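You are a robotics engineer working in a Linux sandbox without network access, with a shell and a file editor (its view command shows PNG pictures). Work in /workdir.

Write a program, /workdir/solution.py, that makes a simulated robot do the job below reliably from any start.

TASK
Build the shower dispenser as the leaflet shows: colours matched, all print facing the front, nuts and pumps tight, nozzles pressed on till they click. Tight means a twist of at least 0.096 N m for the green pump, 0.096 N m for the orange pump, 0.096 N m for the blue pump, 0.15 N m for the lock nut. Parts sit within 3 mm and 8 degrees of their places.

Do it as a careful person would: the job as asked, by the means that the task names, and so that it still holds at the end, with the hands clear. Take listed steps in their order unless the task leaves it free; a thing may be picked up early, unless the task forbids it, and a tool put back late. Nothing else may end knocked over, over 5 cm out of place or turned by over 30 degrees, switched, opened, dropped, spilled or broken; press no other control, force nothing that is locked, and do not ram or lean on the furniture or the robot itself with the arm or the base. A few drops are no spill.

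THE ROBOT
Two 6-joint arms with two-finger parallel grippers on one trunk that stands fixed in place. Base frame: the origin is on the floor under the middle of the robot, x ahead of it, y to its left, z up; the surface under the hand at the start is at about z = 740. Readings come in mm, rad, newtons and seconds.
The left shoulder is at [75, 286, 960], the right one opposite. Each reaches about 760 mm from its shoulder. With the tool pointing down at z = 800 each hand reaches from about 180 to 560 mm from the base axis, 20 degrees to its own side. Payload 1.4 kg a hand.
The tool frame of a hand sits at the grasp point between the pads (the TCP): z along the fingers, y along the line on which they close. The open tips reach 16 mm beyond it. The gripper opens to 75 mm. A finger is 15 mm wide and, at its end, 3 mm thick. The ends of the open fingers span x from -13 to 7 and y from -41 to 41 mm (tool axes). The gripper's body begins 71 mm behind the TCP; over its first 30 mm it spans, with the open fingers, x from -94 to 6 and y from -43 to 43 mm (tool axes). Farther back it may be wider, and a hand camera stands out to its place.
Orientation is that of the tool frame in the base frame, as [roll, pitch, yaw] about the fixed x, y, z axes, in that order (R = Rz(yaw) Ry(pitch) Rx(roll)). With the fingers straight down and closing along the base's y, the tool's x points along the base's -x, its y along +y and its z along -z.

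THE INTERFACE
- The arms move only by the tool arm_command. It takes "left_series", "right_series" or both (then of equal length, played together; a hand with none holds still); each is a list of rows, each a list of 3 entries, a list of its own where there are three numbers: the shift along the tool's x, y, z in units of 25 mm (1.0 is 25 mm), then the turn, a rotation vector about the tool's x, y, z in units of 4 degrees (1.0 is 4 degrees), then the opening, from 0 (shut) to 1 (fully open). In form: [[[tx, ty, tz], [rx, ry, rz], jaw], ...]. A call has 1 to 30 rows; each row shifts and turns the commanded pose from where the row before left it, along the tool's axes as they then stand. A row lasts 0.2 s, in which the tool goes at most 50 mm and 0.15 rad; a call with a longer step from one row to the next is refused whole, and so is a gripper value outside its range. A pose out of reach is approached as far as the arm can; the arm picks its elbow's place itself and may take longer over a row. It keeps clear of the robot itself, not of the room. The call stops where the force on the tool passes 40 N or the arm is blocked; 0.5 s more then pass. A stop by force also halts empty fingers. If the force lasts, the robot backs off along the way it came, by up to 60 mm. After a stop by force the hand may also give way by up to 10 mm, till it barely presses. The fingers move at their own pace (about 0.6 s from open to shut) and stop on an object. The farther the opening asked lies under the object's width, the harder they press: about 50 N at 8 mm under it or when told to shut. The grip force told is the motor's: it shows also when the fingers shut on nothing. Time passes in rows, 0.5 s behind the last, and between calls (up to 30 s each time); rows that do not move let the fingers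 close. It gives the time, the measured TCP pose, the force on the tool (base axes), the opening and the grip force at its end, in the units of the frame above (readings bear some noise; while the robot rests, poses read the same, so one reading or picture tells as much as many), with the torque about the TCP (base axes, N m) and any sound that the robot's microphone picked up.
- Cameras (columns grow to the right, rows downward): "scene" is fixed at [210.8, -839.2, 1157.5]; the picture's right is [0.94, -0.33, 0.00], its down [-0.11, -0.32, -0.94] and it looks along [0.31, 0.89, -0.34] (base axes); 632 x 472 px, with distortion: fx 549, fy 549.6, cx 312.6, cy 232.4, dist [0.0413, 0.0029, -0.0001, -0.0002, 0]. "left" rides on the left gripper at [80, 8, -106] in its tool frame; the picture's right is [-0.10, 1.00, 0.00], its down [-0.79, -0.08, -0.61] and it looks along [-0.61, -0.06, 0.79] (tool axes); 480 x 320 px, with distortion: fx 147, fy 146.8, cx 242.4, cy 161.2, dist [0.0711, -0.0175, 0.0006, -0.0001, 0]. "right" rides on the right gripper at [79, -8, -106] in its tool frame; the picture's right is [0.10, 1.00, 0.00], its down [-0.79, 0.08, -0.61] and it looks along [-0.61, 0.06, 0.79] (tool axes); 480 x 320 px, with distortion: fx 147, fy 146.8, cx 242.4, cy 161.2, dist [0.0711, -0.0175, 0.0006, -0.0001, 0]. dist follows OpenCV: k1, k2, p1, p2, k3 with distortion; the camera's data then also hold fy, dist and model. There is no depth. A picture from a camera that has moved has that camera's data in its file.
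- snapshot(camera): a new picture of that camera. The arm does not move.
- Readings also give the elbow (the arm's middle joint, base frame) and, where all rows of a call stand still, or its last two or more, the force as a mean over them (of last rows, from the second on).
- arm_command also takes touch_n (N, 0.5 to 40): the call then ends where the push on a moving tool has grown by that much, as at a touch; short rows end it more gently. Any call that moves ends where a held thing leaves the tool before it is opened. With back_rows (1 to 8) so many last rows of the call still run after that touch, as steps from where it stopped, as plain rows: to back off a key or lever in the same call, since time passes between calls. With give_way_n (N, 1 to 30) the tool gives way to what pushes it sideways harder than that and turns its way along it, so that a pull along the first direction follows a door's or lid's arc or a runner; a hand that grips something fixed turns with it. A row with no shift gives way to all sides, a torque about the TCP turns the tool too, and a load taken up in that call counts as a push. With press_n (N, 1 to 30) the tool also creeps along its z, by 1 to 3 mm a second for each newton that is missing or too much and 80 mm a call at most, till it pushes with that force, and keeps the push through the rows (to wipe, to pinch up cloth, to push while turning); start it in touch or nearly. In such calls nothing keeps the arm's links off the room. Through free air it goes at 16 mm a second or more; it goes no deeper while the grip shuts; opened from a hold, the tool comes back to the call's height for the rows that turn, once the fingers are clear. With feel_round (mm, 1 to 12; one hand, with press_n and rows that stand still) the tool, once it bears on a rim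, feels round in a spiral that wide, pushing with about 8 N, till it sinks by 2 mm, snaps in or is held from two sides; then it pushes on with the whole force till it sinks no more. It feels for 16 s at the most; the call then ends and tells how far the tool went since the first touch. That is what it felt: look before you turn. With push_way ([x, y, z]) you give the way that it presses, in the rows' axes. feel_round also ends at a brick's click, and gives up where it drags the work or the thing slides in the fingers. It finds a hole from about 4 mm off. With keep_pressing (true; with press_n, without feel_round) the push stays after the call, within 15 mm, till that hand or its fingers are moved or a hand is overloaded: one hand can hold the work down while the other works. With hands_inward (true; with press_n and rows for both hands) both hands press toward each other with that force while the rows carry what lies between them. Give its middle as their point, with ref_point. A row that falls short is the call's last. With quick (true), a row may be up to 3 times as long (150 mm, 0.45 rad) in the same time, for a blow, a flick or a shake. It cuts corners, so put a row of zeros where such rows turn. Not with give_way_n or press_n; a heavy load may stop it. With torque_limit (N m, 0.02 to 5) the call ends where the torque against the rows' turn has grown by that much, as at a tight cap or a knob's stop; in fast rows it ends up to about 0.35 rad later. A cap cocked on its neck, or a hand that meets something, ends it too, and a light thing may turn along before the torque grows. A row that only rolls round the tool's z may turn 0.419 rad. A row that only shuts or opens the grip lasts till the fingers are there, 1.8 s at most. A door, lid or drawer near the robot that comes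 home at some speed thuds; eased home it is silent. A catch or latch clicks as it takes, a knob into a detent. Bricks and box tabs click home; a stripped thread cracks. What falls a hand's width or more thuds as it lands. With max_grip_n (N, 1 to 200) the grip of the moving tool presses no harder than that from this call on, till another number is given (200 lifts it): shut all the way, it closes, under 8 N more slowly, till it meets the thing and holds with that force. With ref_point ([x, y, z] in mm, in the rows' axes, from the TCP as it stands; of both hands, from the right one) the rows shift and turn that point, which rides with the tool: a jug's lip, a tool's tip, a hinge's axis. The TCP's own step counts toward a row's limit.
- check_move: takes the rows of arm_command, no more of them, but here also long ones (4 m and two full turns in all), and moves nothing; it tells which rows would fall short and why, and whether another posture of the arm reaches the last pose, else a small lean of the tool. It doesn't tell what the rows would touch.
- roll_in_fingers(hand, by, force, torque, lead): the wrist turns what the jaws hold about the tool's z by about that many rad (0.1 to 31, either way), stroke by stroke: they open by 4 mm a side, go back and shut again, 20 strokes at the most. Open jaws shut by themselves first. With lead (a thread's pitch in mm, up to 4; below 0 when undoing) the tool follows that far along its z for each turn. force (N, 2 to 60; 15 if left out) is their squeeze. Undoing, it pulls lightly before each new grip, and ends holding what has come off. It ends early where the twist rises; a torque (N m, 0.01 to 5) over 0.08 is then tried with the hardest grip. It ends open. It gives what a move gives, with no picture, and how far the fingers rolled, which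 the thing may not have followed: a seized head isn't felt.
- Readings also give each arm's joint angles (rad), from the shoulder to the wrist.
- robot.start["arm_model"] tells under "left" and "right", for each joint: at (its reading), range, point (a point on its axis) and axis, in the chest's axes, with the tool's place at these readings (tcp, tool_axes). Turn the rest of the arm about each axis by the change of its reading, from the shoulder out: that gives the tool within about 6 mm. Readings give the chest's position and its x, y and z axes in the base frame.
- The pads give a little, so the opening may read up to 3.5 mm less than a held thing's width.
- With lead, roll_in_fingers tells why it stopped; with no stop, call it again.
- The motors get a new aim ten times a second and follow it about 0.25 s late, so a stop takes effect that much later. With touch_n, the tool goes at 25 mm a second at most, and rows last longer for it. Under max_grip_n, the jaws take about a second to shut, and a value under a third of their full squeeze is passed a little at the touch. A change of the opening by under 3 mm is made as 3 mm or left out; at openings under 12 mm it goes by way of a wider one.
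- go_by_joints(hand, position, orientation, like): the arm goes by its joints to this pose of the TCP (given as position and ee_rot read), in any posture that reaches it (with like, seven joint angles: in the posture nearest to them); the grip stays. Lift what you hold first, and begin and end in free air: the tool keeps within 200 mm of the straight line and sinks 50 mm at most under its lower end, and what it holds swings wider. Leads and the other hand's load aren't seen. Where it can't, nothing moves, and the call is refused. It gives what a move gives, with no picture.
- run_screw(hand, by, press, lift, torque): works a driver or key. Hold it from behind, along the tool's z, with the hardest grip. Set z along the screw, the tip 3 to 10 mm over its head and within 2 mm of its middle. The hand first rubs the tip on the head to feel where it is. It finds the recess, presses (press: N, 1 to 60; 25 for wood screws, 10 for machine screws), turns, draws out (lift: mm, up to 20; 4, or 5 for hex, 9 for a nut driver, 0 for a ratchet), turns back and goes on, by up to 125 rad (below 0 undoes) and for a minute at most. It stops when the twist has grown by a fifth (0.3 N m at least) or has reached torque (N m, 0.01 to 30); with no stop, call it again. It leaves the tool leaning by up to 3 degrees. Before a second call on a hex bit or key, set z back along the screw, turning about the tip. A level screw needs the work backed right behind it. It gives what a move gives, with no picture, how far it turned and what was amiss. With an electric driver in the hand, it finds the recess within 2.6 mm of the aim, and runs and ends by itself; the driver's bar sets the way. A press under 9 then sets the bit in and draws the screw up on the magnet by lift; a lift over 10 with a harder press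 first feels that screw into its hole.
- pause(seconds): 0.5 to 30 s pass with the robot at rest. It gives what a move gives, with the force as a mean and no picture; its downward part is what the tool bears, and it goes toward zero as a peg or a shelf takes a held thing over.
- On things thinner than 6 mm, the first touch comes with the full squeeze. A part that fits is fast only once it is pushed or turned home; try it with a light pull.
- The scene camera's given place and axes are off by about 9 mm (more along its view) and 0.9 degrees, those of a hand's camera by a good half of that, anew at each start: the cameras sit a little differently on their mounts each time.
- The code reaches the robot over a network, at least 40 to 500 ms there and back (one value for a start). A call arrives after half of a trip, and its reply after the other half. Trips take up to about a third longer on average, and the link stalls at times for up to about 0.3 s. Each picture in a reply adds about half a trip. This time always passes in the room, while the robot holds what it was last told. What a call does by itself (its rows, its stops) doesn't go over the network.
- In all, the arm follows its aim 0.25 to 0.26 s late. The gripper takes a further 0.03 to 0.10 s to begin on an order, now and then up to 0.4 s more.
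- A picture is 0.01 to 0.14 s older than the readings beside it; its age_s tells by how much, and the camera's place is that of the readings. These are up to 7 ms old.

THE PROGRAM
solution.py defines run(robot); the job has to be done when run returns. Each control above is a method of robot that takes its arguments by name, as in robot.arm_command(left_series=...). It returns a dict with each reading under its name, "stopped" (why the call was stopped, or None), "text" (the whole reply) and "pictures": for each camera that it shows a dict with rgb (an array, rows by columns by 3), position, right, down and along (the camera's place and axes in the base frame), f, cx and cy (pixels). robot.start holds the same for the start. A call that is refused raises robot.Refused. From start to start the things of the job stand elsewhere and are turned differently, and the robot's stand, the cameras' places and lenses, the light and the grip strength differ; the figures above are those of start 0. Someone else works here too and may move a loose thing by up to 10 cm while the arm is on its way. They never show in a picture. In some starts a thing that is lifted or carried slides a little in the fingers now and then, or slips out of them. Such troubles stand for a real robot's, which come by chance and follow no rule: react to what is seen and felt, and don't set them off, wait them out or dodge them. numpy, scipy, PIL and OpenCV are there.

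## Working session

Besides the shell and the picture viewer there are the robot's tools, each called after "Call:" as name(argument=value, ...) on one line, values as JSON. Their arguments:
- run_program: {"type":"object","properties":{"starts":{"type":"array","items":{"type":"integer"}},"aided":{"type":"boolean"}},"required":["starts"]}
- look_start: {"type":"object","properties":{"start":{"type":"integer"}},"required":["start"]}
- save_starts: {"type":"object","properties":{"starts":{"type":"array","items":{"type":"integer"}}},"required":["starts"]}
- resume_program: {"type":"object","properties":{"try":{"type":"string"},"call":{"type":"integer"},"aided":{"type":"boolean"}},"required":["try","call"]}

Start 0 reads:
t: 0.0
left_position: [264.1, 72.9, 1008.7]
left_ee_rot: [3.141, 0.007, 3.138]
left_wrist_force: [-0.3, -0.5, 0.5]
left_wrist_torque: [0.01, -0.01, 0.01]
left_opening: 75.0
left_finger_force: 0.0
left_joint angles: [0.744, 0.25, 0.0, 1.429, 1.459, 1.576, 0.74]
left_elbow: [123.0, 242.0, 1216.2]
right_position: [347.9, -235.0, 1008.9]
right_ee_rot: [3.131, 0.007, -3.141]
right_wrist_force: [0.6, -0.3, -0.5]
right_wrist_torque: [0.03, 0.0, 0.0]
right_opening: 75.0
right_finger_force: 0.1
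right_joint angles: [0.188, 0.255, 0.0, 1.421, 1.457, 1.562, 0.188]
right_elbow: [145.0, -284.0, 1215.0]
chest position: [0.0, 0.2, 959.9]
chest axes: [[1.0, -0.0002, 0.0], [0.0002, 1.0, 0.0], [0.0, 0.0, 1.0]]
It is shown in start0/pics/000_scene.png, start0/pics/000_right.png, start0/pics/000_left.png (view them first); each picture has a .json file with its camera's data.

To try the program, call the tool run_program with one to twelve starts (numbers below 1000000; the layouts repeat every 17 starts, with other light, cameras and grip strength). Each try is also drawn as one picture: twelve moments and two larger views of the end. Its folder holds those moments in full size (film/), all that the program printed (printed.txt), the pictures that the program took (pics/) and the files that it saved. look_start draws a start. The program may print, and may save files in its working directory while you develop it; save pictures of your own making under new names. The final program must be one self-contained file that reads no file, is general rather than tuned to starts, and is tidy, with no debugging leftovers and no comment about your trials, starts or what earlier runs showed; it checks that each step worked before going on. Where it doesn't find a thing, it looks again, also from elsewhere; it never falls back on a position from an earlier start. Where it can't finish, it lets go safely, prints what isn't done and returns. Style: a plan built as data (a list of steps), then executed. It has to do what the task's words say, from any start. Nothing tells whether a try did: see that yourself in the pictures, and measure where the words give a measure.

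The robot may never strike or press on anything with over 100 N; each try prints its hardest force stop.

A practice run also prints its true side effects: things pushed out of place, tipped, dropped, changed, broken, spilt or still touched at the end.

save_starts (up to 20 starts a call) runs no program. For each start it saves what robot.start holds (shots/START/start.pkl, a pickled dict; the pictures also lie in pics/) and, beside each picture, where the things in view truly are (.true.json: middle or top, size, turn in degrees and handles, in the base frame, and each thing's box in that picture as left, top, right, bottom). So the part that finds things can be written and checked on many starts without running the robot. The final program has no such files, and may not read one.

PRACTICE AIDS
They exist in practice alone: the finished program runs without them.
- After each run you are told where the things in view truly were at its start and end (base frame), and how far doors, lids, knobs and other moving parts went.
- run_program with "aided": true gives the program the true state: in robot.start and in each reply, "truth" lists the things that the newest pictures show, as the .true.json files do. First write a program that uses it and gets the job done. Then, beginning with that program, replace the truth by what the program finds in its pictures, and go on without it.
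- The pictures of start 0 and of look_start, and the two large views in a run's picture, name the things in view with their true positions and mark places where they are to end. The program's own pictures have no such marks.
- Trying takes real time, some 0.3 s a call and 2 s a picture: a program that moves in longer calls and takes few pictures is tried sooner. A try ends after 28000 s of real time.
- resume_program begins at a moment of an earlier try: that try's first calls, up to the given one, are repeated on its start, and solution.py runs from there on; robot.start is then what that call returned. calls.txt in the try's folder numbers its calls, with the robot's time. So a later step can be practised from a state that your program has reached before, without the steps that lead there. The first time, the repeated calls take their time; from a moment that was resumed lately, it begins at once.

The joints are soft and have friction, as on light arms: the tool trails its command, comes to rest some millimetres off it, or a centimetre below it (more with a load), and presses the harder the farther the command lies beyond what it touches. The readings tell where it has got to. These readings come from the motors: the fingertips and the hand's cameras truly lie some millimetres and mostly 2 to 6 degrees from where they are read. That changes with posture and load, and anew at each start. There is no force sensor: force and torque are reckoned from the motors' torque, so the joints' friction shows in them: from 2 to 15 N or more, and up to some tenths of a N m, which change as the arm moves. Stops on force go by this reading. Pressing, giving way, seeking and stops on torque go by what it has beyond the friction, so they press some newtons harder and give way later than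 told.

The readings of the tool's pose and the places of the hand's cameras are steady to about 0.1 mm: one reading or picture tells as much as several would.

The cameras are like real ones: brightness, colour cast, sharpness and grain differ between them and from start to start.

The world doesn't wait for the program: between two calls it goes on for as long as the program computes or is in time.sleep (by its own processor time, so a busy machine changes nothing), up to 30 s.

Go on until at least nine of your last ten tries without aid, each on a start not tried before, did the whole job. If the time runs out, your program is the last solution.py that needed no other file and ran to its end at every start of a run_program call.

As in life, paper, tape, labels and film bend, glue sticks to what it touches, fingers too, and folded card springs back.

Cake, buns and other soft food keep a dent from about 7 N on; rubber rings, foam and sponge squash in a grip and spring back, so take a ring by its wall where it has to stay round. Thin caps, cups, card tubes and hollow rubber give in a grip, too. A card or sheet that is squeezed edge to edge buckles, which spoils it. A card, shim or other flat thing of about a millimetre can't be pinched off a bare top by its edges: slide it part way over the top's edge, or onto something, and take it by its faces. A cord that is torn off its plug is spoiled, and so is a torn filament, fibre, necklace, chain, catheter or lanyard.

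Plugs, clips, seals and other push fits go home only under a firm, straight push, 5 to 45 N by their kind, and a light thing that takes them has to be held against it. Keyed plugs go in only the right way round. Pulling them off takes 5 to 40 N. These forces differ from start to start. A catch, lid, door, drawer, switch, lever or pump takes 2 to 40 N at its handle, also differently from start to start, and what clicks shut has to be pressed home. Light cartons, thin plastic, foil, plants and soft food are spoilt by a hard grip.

```bash
cd /workdir; ls -laR . | head -60; nproc; free -g; python3 -c "import numpy, scipy, cv2, PIL; print(numpy.__version__, scipy.__version__, cv2.__version__, PIL.__version__)"; python3 --version
```

```text
.:
total 16
drwxr-xr-x  4 agent agent 4096 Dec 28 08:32 .
drwxr-xr-x 22 root  root  4096 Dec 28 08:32 ..
drwxr-xr-x  2 agent agent 4096 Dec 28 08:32 pics
drwxr-xr-x  3 agent agent 4096 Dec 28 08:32 start0

./pics:
total 8
drwxr-xr-x 2 agent agent 4096 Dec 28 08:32 .
drwxr-xr-x 4 agent agent 4096 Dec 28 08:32 ..

./start0:
total 12
drwxr-xr-x 3 agent agent 4096 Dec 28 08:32 .
drwxr-xr-x 4 agent agent 4096 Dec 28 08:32 ..
drwxr-xr-x 2 agent agent 4096 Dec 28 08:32 pics

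./start0/pics:
total 880
drwxr-xr-x 2 agent agent   4096 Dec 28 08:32 .
drwxr-xr-x 3 agent agent   4096 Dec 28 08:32 ..
-rw-r--r-- 1 agent agent    272 Jan  1  1970 000_left.json
-rw-r--r-- 1 agent agent 254087 Jan  1  1970 000_left.png
-rw-r--r-- 1 agent agent    275 Jan  1  1970 000_right.json
-rw-r--r-- 1 agent agent 224513 Jan  1  1970 000_right.png
-rw-r--r-- 1 agent agent    275 Jan  1  1970 000_scene.json
-rw-r--r-- 1 agent agent 393479 Jan  1  1970 000_scene.png
2
               total        used        free      shared  buff/cache   available
Mem:               3           0           3           0           0           3
Swap:              0           0           0
2.3.5 1.16.1 4.12.0 12.3.0
Python 3.13.15
```

View /workdir/start0/pics/000_scene.png

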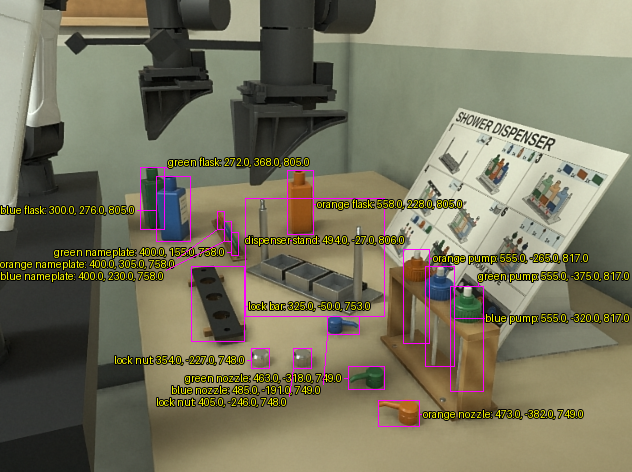

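View /workdir/start0/pics/000_right.png

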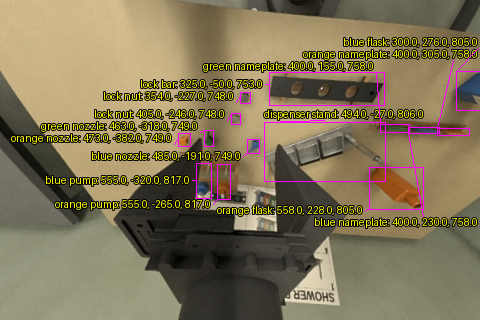

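View /workdir/start0/pics/000_left.png

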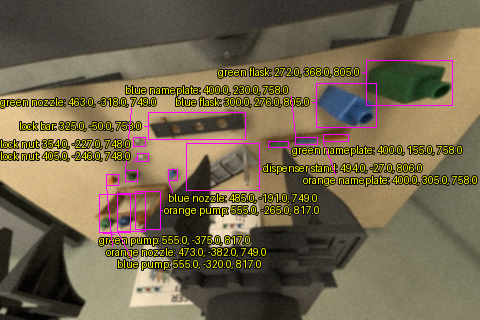

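Call:
save_starts(starts=[0,1,2,3,4,5,6,7,8,9,10,11,12,13,14,15,16])

```text
shots/0: start.pkl, pics/000_scene.true.json, pics/000_right.true.json, pics/000_left.true.json
shots/1: start.pkl, pics/000_scene.true.json, pics/000_right.true.json, pics/000_left.true.json
shots/2: start.pkl, pics/000_scene.true.json, pics/000_right.true.json, pics/000_left.true.json
shots/3: start.pkl, pics/000_scene.true.json, pics/000_right.true.json, pics/000_left.true.json
shots/4: start.pkl, pics/000_scene.true.json, pics/000_right.true.json, pics/000_left.true.json
shots/5: start.pkl, pics/000_scene.true.json, pics/000_right.true.json, pics/000_left.true.json
shots/6: start.pkl, pics/000_scene.true.json, pics/000_right.true.json, pics/000_left.true.json
shots/7: start.pkl, pics/000_scene.true.json, pics/000_right.true.json, pics/000_left.true.json
shots/8: start.pkl, pics/000_scene.true.json, pics/000_right.true.json, pics/000_left.true.json
shots/9: start.pkl, pics/000_scene.true.json, pics/000_right.true.json, pics/000_left.true.json
shots/10: start.pkl, pics/000_scene.true.json, pics/000_right.true.json, pics/000_left.true.json
shots/11: start.pkl, pics/000_scene.true.json, pics/000_right.true.json, pics/000_left.true.json
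shots/12: start.pkl, pics/000_scene.true.json, pics/000_right.true.json, pics/000_left.true.json
shots/13: start.pkl, pics/000_scene.true.json, pics/000_right.true.json, pics/000_left.true.json
shots/14: start.pkl, pics/000_scene.true.json, pics/000_right.true.json, pics/000_left.true.json
shots/15: start.pkl, pics/000_scene.true.json, pics/000_right.true.json, pics/000_left.true.json
shots/16: start.pkl, pics/000_scene.true.json, pics/000_right.true.json, pics/000_left.true.json
```

```bash
cd /workdir; cat start0/pics/*.json; ls -R shots | head -40
```

```text
{"position": [183.9, 81.1, 1115.4], "right": [0.1, 0.995, -0.0004], "down": [0.7837, -0.0785, 0.6163], "along": [0.6131, -0.0619, -0.7876], "f": 147.0, "cx": 242.4, "cy": 161.2, "fy": 146.8, "dist": [0.0711, -0.0175, 0.0006, -0.0001, 0], "model": "radial", "age_s": 0.022}{"position": [268.3, -244.2, 1114.7], "right": [-0.0991, 0.995, 0.0087], "down": [0.7845, 0.0728, 0.6158], "along": [0.6121, 0.0679, -0.7879], "f": 147.0, "cx": 242.4, "cy": 161.2, "fy": 146.8, "dist": [0.0711, -0.0175, 0.0006, -0.0001, 0], "model": "radial", "age_s": 0.049}{"position": [210.8, -839.2, 1157.5], "right": [0.9433, -0.332, 0.0], "down": [-0.1124, -0.3195, -0.9409], "along": [0.3124, 0.8875, -0.3387], "f": 549.0, "cx": 312.6, "cy": 232.4, "fy": 549.6, "dist": [0.0413, 0.0029, -0.0001, -0.0002, 0], "model": "radial", "age_s": 0.063}shots:
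0
1
10
11
12
13
14
15
16
2
3
4
5
6
7
8
9

shots/0:
pics
start.pkl

shots/0/pics:
000_left.json
000_left.png
000_left.true.json
000_right.json
000_right.png
000_right.true.json
000_scene.json
000_scene.png
000_scene.true.json

shots/1:
pics
start.pkl

shots/1/pics:
000_left.json
```

```bash
cd /workdir; cat shots/0/pics/000_scene.true.json; echo; python3 -c "
import pickle
s=pickle.load(open('shots/0/start.pkl','rb'))
for k,v in s.items():
    if k=='pictures':
        for c,p in v.items(): print(c,{a:(b if a!='rgb' else b.shape) for a,b in p.items()})
    else: print(k,repr(v))
"
```

```text
{"time_s": 0.0, "things": [{"name": "dispenser stand", "centre": [494.0, -27.0, 806.0], "size": [240.0, 88.0, 132.0], "yaw": 118.0, "tilt": 0, "foot_top_z": [740.0, 871.0], "box": [245, 198, 384, 316]}, {"name": "green flask", "centre": [272.0, 368.0, 805.0], "size": [46.0, 46.0, 130.0], "yaw": -168.0, "tilt": 0, "foot_top_z": [740.0, 870.0], "box": [140, 167, 164, 229]}, {"name": "green nameplate", "centre": [400.0, 155.0, 758.0], "size": [50.0, 4.0, 28.0], "yaw": -90.0, "tilt": 0, "foot_top_z": [744.0, 772.0], "box": [231, 232, 238, 255]}, {"name": "orange flask", "centre": [558.0, 228.0, 805.0], "size": [46.0, 46.0, 130.0], "yaw": 85.0, "tilt": 0, "foot_top_z": [740.0, 870.0], "box": [287, 170, 313, 234]}, {"name": "orange nameplate", "centre": [400.0, 305.0, 758.0], "size": [50.0, 4.0, 28.0], "yaw": -90.0, "tilt": 0, "foot_top_z": [744.0, 772.0], "box": [217, 211, 224, 229]}, {"name": "blue flask", "centre": [300.0, 276.0, 805.0], "size": [46.0, 46.0, 130.0], "yaw": 62.0, "tilt": 0, "foot_top_z": [740.0, 870.0], "box": [156, 176, 190, 241]}, {"name": "blue nameplate", "centre": [400.0, 230.0, 758.0], "size": [50.0, 4.0, 28.0], "yaw": -90.0, "tilt": 0, "foot_top_z": [744.0, 772.0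], "box": [224, 221, 231, 241]}, {"name": "lock bar", "centre": [325.0, -50.0, 753.0], "size": [240.0, 40.0, 6.0], "yaw": -90.0, "tilt": 0, "foot_top_z": [750.0, 756.0], "box": [191, 266, 244, 341]}, {"name": "green pump", "centre": [555.0, -375.0, 817.0], "size": [32.0, 32.0, 134.0], "yaw": -90.0, "tilt": 0, "foot_top_z": [750.0, 884.0], "box": [450, 286, 483, 391]}, {"name": "green nozzle", "centre": [463.0, -318.0, 749.0], "size": [22.0, 45.0, 19.0], "yaw": -90.0, "tilt": 0, "foot_top_z": [740.0, 759.0], "box": [348, 366, 384, 389]}, {"name": "orange pump", "centre": [555.0, -265.0, 817.0], "size": [32.0, 32.0, 134.0], "yaw": -90.0, "tilt": 0, "foot_top_z": [750.0, 884.0], "box": [403, 249, 429, 343]}, {"name": "orange nozzle", "centre": [473.0, -382.0, 749.0], "size": [22.0, 45.0, 19.0], "yaw": -128.0, "tilt": 0, "foot_top_z": [740.0, 759.0], "box": [378, 400, 419, 426]}, {"name": "blue pump", "centre": [555.0, -320.0, 817.0], "size": [32.0, 32.0, 134.0], "yaw": -90.0, "tilt": 0, "foot_top_z": [750.0, 884.0], "box": [425, 266, 454, 366]}, {"name": "blue nozzle", "centre": [485.0, -191.0, 749.0], "size": [22.0, 45.0, 19.0], "yaw": 54.0, "tilt": 0, "foot_top_z": [740.0, 759.0], "box": [327, 316, 359, 334]}, {"name": "lock nut", "centre": [354.0, -227.0, 748.0], "size": [22.0, 22.0, 16.0], "yaw": -84.0, "tilt": 0, "foot_top_z": [740.0, 756.0], "box": [251, 348, 269, 368]}, {"name": "lock nut", "centre": [405.0, -246.0, 748.0], "size": [22.0, 22.0, 16.0], "yaw": -120.0, "tilt": 0, "foot_top_z": [740.0, 756.0], "box": [293, 348, 311, 368]}]}
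stopped None
text 't: 0.0\nleft_position: [264.1, 72.9, 1008.7]\nleft_ee_rot: [3.141, 0.007, 3.138]\nleft_wrist_force: [-0.3, -0.5, 0.5]\nleft_wrist_torque: [0.01, -0.01, 0.01]\nleft_opening: 75.0\nleft_finger_force: 0.0\nleft_joint angles: [0.744, 0.25, 0.0, 1.429, 1.459, 1.576, 0.74]\nleft_elbow: [123.0, 242.0, 1216.2]\nright_position: [347.9, -235.0, 1008.9]\nright_ee_rot: [3.131, 0.007, -3.141]\nright_wrist_force: [0.6, -0.3, -0.5]\nright_wrist_torque: [0.03, 0.0, 0.0]\nright_opening: 75.0\nright_finger_force: 0.1\nright_joint angles: [0.188, 0.255, 0.0, 1.421, 1.457, 1.562, 0.188]\nright_elbow: [145.0, -284.0, 1215.0]\nchest position: [0.0, 0.2, 959.9]\nchest axes: [[1.0, -0.0002, 0.0], [0.0002, 1.0, 0.0], [0.0, 0.0, 1.0]]'
t 0.0
left_position [264.1, 72.9, 1008.7]
left_ee_rot [3.141, 0.007, 3.138]
left_wrist_force [-0.3, -0.5, 0.5]
left_wrist_torque [0.01, -0.01, 0.01]
left_opening 75.0
left_finger_force 0.0
left_joint angles [0.744, 0.25, 0.0, 1.429, 1.459, 1.576, 0.74]
left_elbow [123.0, 242.0, 1216.2]
right_position [347.9, -235.0, 1008.9]
right_ee_rot [3.131, 0.007, -3.141]
right_wrist_force [0.6, -0.3, -0.5]
right_wrist_torque [0.03, 0.0, 0.0]
right_opening 75.0
right_finger_force 0.1
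right_joint angles [0.188, 0.255, 0.0, 1.421, 1.457, 1.562, 0.188]
right_elbow [145.0, -284.0, 1215.0]
chest position [0.0, 0.2, 959.9]
chest axes [[1.0, -0.0002, 0.0], [0.0002, 1.0, 0.0], [0.0, 0.0, 1.0]]
scene {'position': array([ 210.8, -839.2, 1157.5]), 'right': array([ 0.9433, -0.332 ,  0.    ]), 'down': array([-0.1124, -0.3195, -0.9409]), 'along': array([ 0.3124,  0.8875, -0.3387]), 'f': 549.0, 'cx': 312.6, 'cy': 232.4, 'fy': 549.6, 'dist': array([ 0.0413,  0.0029, -0.0001, -0.0002,  0.    ]), 'model': 'radial', 'age_s': 0.063, 'rgb': (472, 632, 3)}
right {'position': array([ 268.3, -244.2, 1114.7]), 'right': array([-0.0991,  0.995 ,  0.0087]), 'down': array([0.7845, 0.0728, 0.6158]), 'along': array([ 0.6121,  0.0679, -0.7879]), 'f': 147.0, 'cx': 242.4, 'cy': 161.2, 'fy': 146.8, 'dist': array([ 0.0711, -0.0175,  0.0006, -0.0001,  0.    ]), 'model': 'radial', 'age_s': 0.049, 'rgb': (320, 480, 3)}
left {'position': array([ 183.9,   81.1, 1115.4]), 'right': array([ 1.00e-01,  9.95e-01, -4.00e-04]), 'down': array([ 0.7837, -0.0785,  0.6163]), 'along': array([ 0.6131, -0.0619, -0.7876]), 'f': 147.0, 'cx': 242.4, 'cy': 161.2, 'fy': 146.8, 'dist': array([ 0.0711, -0.0175,  0.0006, -0.0001,  0.    ]), 'model': 'radial', 'age_s': 0.022, 'rgb': (320, 480, 3)}
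arm_model {'left': {'at': [0.74421, 0.24888, 0.0, 1.4289, 1.45857, 1.57603, 0.74072], 'range': [[-2.58309, 3.01942], [-1.53589, 2.05949], [0.0, 0.0], [0.03491, 3.05433], [-1.53589, 1.53589], [0.03491, 3.10669], [-2.05949, 2.05949]], 'point': [[60.0, 300.0, -40.9], [74.7, 286.4, 0.0], [74.7, 286.4, 0.0], [122.5, 242.4, 255.9], [306.5, 73.0, 289.4], [335.8, 46.0, 215.6], [307.0, 72.8, 180.1]], 'axis': [[0.0, 0.0, -1.0], [0.6774, 0.7356, 0.0], [0.0, 0.0, 0.0], [0.6774, 0.7356, 0.0], [0.6774, 0.7356, 0.0], [0.7356, -0.6774, 0.0052], [-0.0074, -0.0003, 1.0]], 'slides': [False, False, False, False, False, False, False], 'tcp': [264.0, 73.0, 48.7], 'tool_axes': [[-1.0, 0.0035, -0.0074], [0.0035, 1.0, 0.0003], [0.0074, 0.0003, -1.0]]}, 'right': {'at': [0.18937, 0.25464, 0.0, 1.4214, 1.45752, 1.5619, 0.18867], 'range': [[-2.58309, 3.01942], [-1.53589, 2.05949], [0.0, 0.0], [0.03491, 3.05433], [-1.53589, 1.53589], [0.03491, 3.10669], [-2.05949, 2.05949]], 'point': [[60.0, -300.0, -40.9], [79.6, -296.2, 0.0], [79.6, -296.2, 0.0], [145.0, -283.7, 255.5], [390.5, -236.7, 289.4], [429.8, -229.1, 215.7], [391.3, -236.2, 180.1]], 'axis': [[0.0, 0.0, 1.0], [-0.1882, 0.9821, 0.0], [0.0, 0.0, 0.0], [-0.1882, 0.9821, 0.0], [-0.1882, 0.9821, 0.0], [-0.9821, -0.1882, -0.008], [0.0061, 0.0103, -0.9999]], 'slides': [False, False, False, False, False, False, False], 'tcp': [348.1, -234.9, 48.8], 'tool_axes': [[-1.0, -0.0007, -0.0061], [-0.0008, 0.9999, 0.0103], [0.0061, 0.0103, -0.9999]]}}
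```

```bash
cd /workdir; mkdir -p v; python3 -c "
import cv2,numpy as np
im=cv2.imread('shots/0/pics/000_scene.png')
cv2.imwrite('v/a.png',cv2.resize(im[90:450,120:632],None,fx=3,fy=3,interpolation=cv2.INTER_CUBIC))
ims=[cv2.imread(f'shots/{i}/pics/000_scene.png') for i in range(17)]
print([i.shape for i in ims])
ims=[cv2.resize(i,(632,472)) for i in ims]
cv2.imwrite('v/m1.png',np.vstack([np.hstack(ims[1+r*3:4+r*3]) for r in range(3)]))
cv2.imwrite('v/m2.png',np.vstack([np.hstack((ims[10:]+ims[:2])[r*3:3+r*3]) for r in range(3)]))
"
```

```text
[(472, 632, 3), (472, 632, 3), (472, 632, 3), (472, 632, 3), (472, 632, 3), (472, 632, 3), (472, 632, 3), (472, 632, 3), (472, 632, 3), (472, 632, 3), (472, 632, 3), (472, 632, 3), (472, 632, 3), (472, 632, 3), (472, 632, 3), (472, 632, 3), (472, 632, 3)]
```

View /workdir/v/a.png

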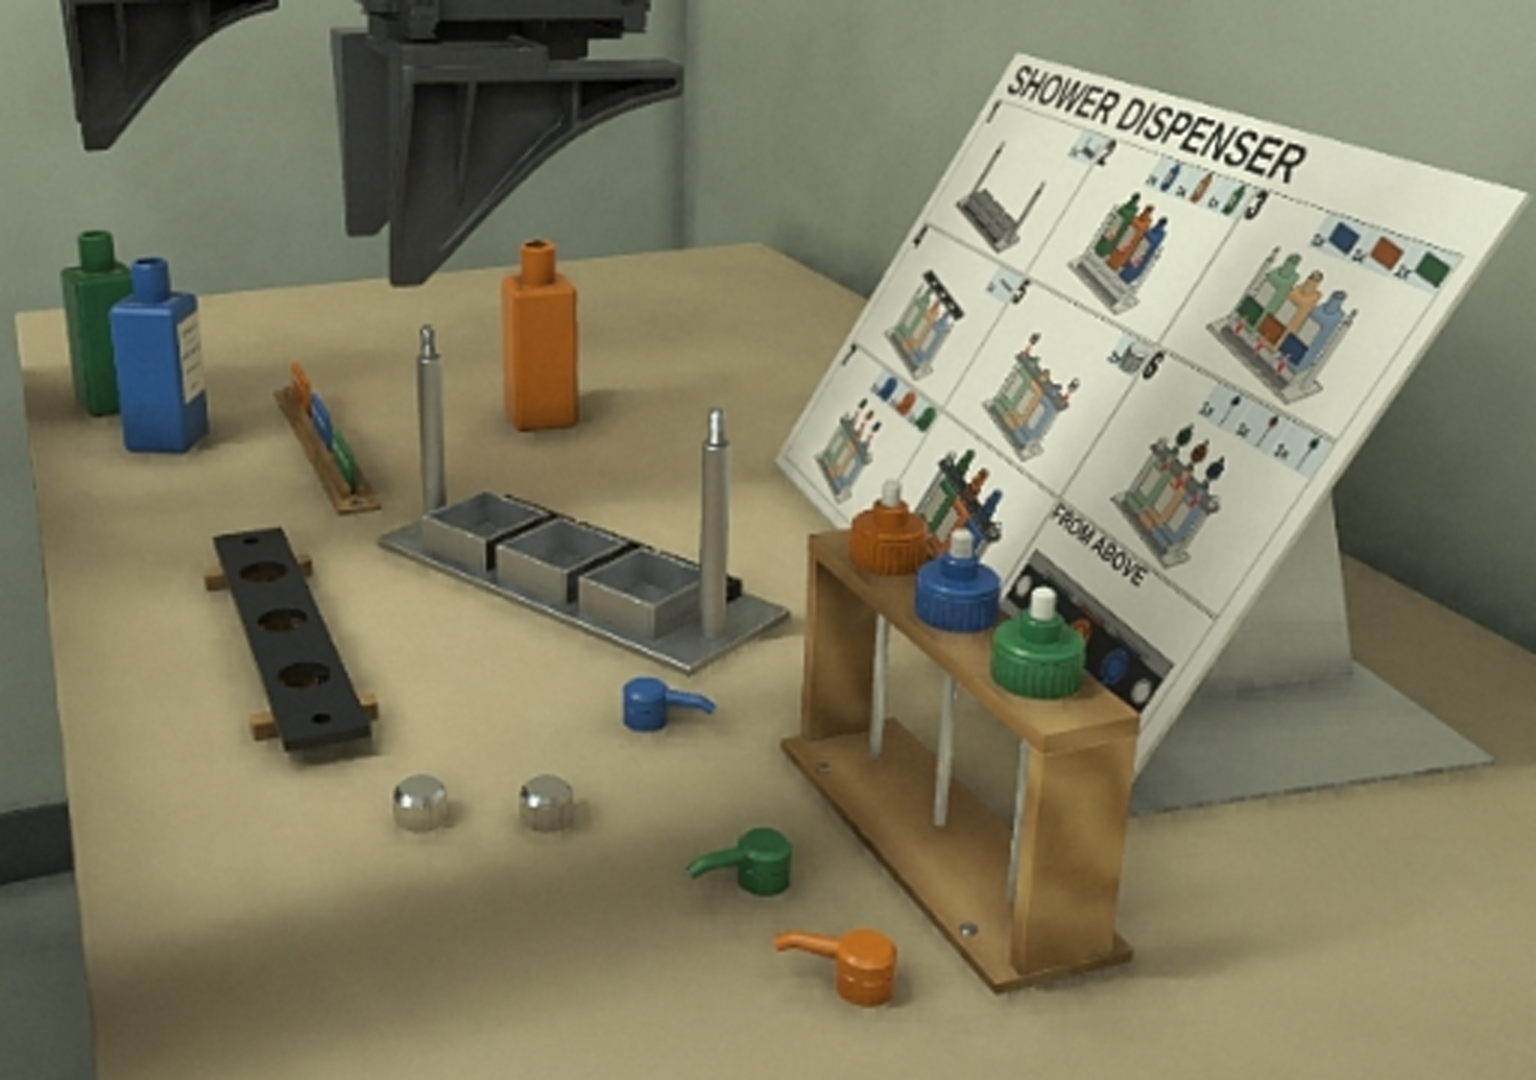

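View /workdir/v/m1.png

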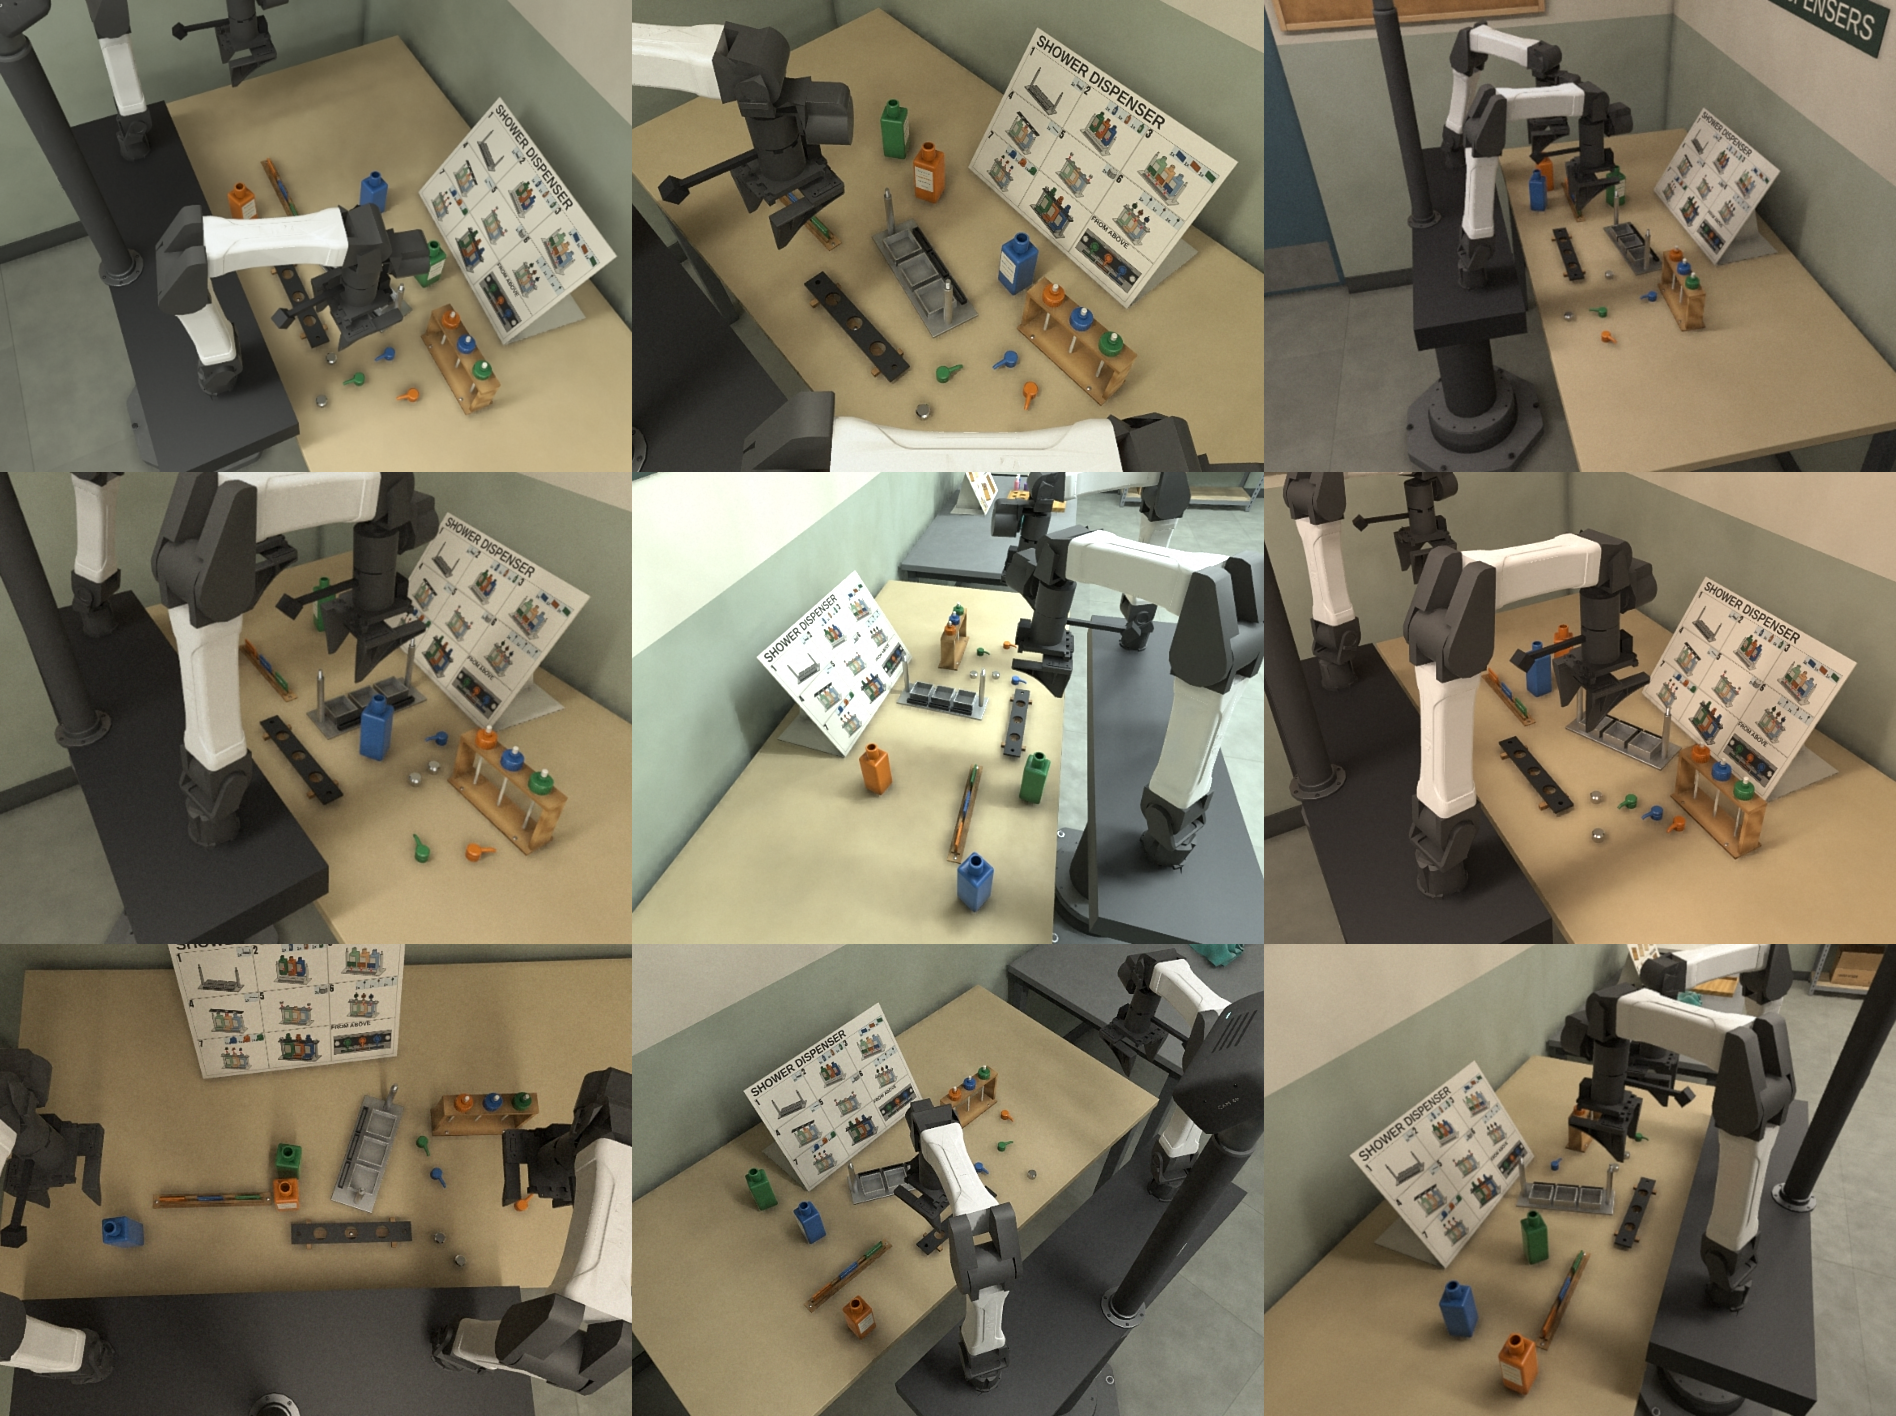

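View /workdir/v/m2.png

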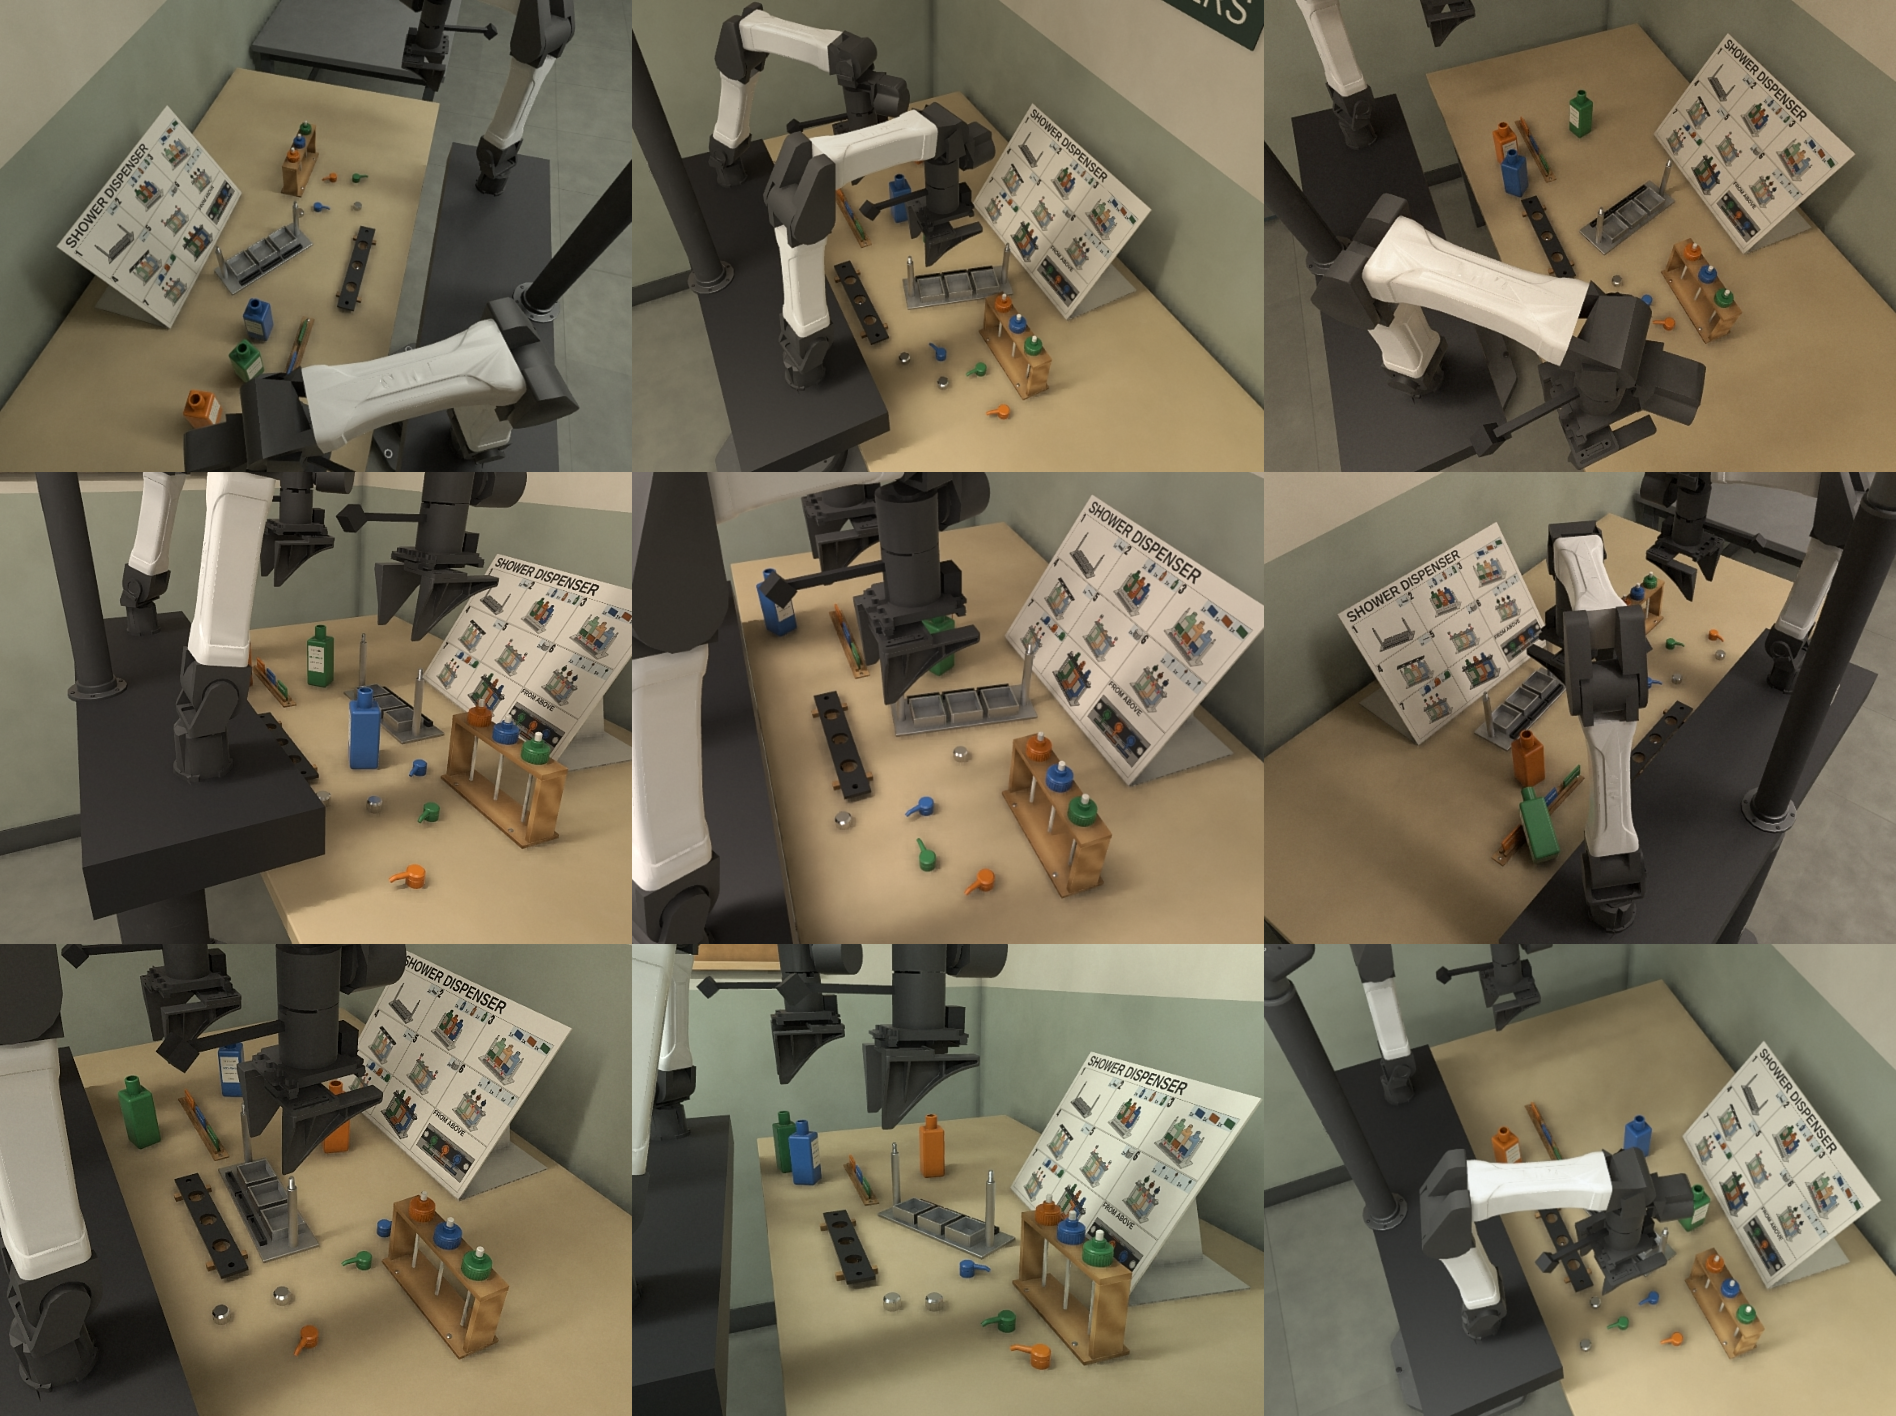

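```bash
cd /workdir; cat > tab.py <<'E'
import json,pickle,sys
for i in range(17):
    T={}
    for c in ('scene','left','right'):
        for t in json.load(open(f'shots/{i}/pics/000_{c}.true.json'))['things']:
            T[(t['name'],tuple(t['centre']))]=t
    s=pickle.load(open(f'shots/{i}/start.pkl','rb'))
    print('==',i,'chest',s['chest position'],s['chest axes'][0],'L',s['left_position'],s['left_ee_rot'],'R',s['right_position'],s['right_ee_rot'], 'cam',s['scene']['position'],s['scene']['f'],s['left']['f'],s['right']['f'])
    print('  '+'; '.join(f"{k[0]} {[int(x) for x in k[1]]} y{t['yaw']:.0f}"+(f" TILT{t['tilt']}" if t['tilt'] else '') for k,t in sorted(T.items())))
E
python3 tab.py
```

```text
Traceback (most recent call last):
  File "/workdir/tab.py", line 8, in <module>
    print('==',i,'chest',s['chest position'],s['chest axes'][0],'L',s['left_position'],s['left_ee_rot'],'R',s['right_position'],s['right_ee_rot'], 'cam',s['scene']['position'],s['scene']['f'],s['left']['f'],s['right']['f'])
                                                                                                                                                         ~^^^^^^^^^
KeyError: 'scene'
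```

Call:
look_start(start=15)

```text
t: 0.0
left_position: [268.0, 45.8, 1009.4]
left_ee_rot: [-3.129, 0.0, 3.138]
left_wrist_force: [-0.5, 1.0, -0.5]
left_wrist_torque: [-0.01, 0.0, 0.0]
left_opening: 74.9
left_finger_force: 0.0
left_joint angles: [0.785, 0.337, 0.0, 1.314, 1.484, 1.562, 0.782]
left_elbow: [135.9, 224.2, 1209.0]
right_position: [269.5, -289.5, 1007.6]
right_ee_rot: [-3.134, 0.0, 3.142]
right_wrist_force: [-0.2, 0.0, -0.7]
right_wrist_torque: [-0.01, 0.02, -0.01]
right_opening: 74.9
right_finger_force: 0.1
right_joint angles: [0.047, -0.065, 0.0, 1.777, 1.429, 1.578, 0.047]
right_elbow: [62.9, -300.1, 1222.9]
chest position: [0.1, 0.1, 960.0]
chest axes: [[1.0, 0.0, 0.0], [0.0, 1.0, 0.0], [0.0, 0.0, 1.0]]
pictures: runs/002_start15/pics/000_scene.png, runs/002_start15/pics/000_right.png, runs/002_start15/pics/000_left.png
```

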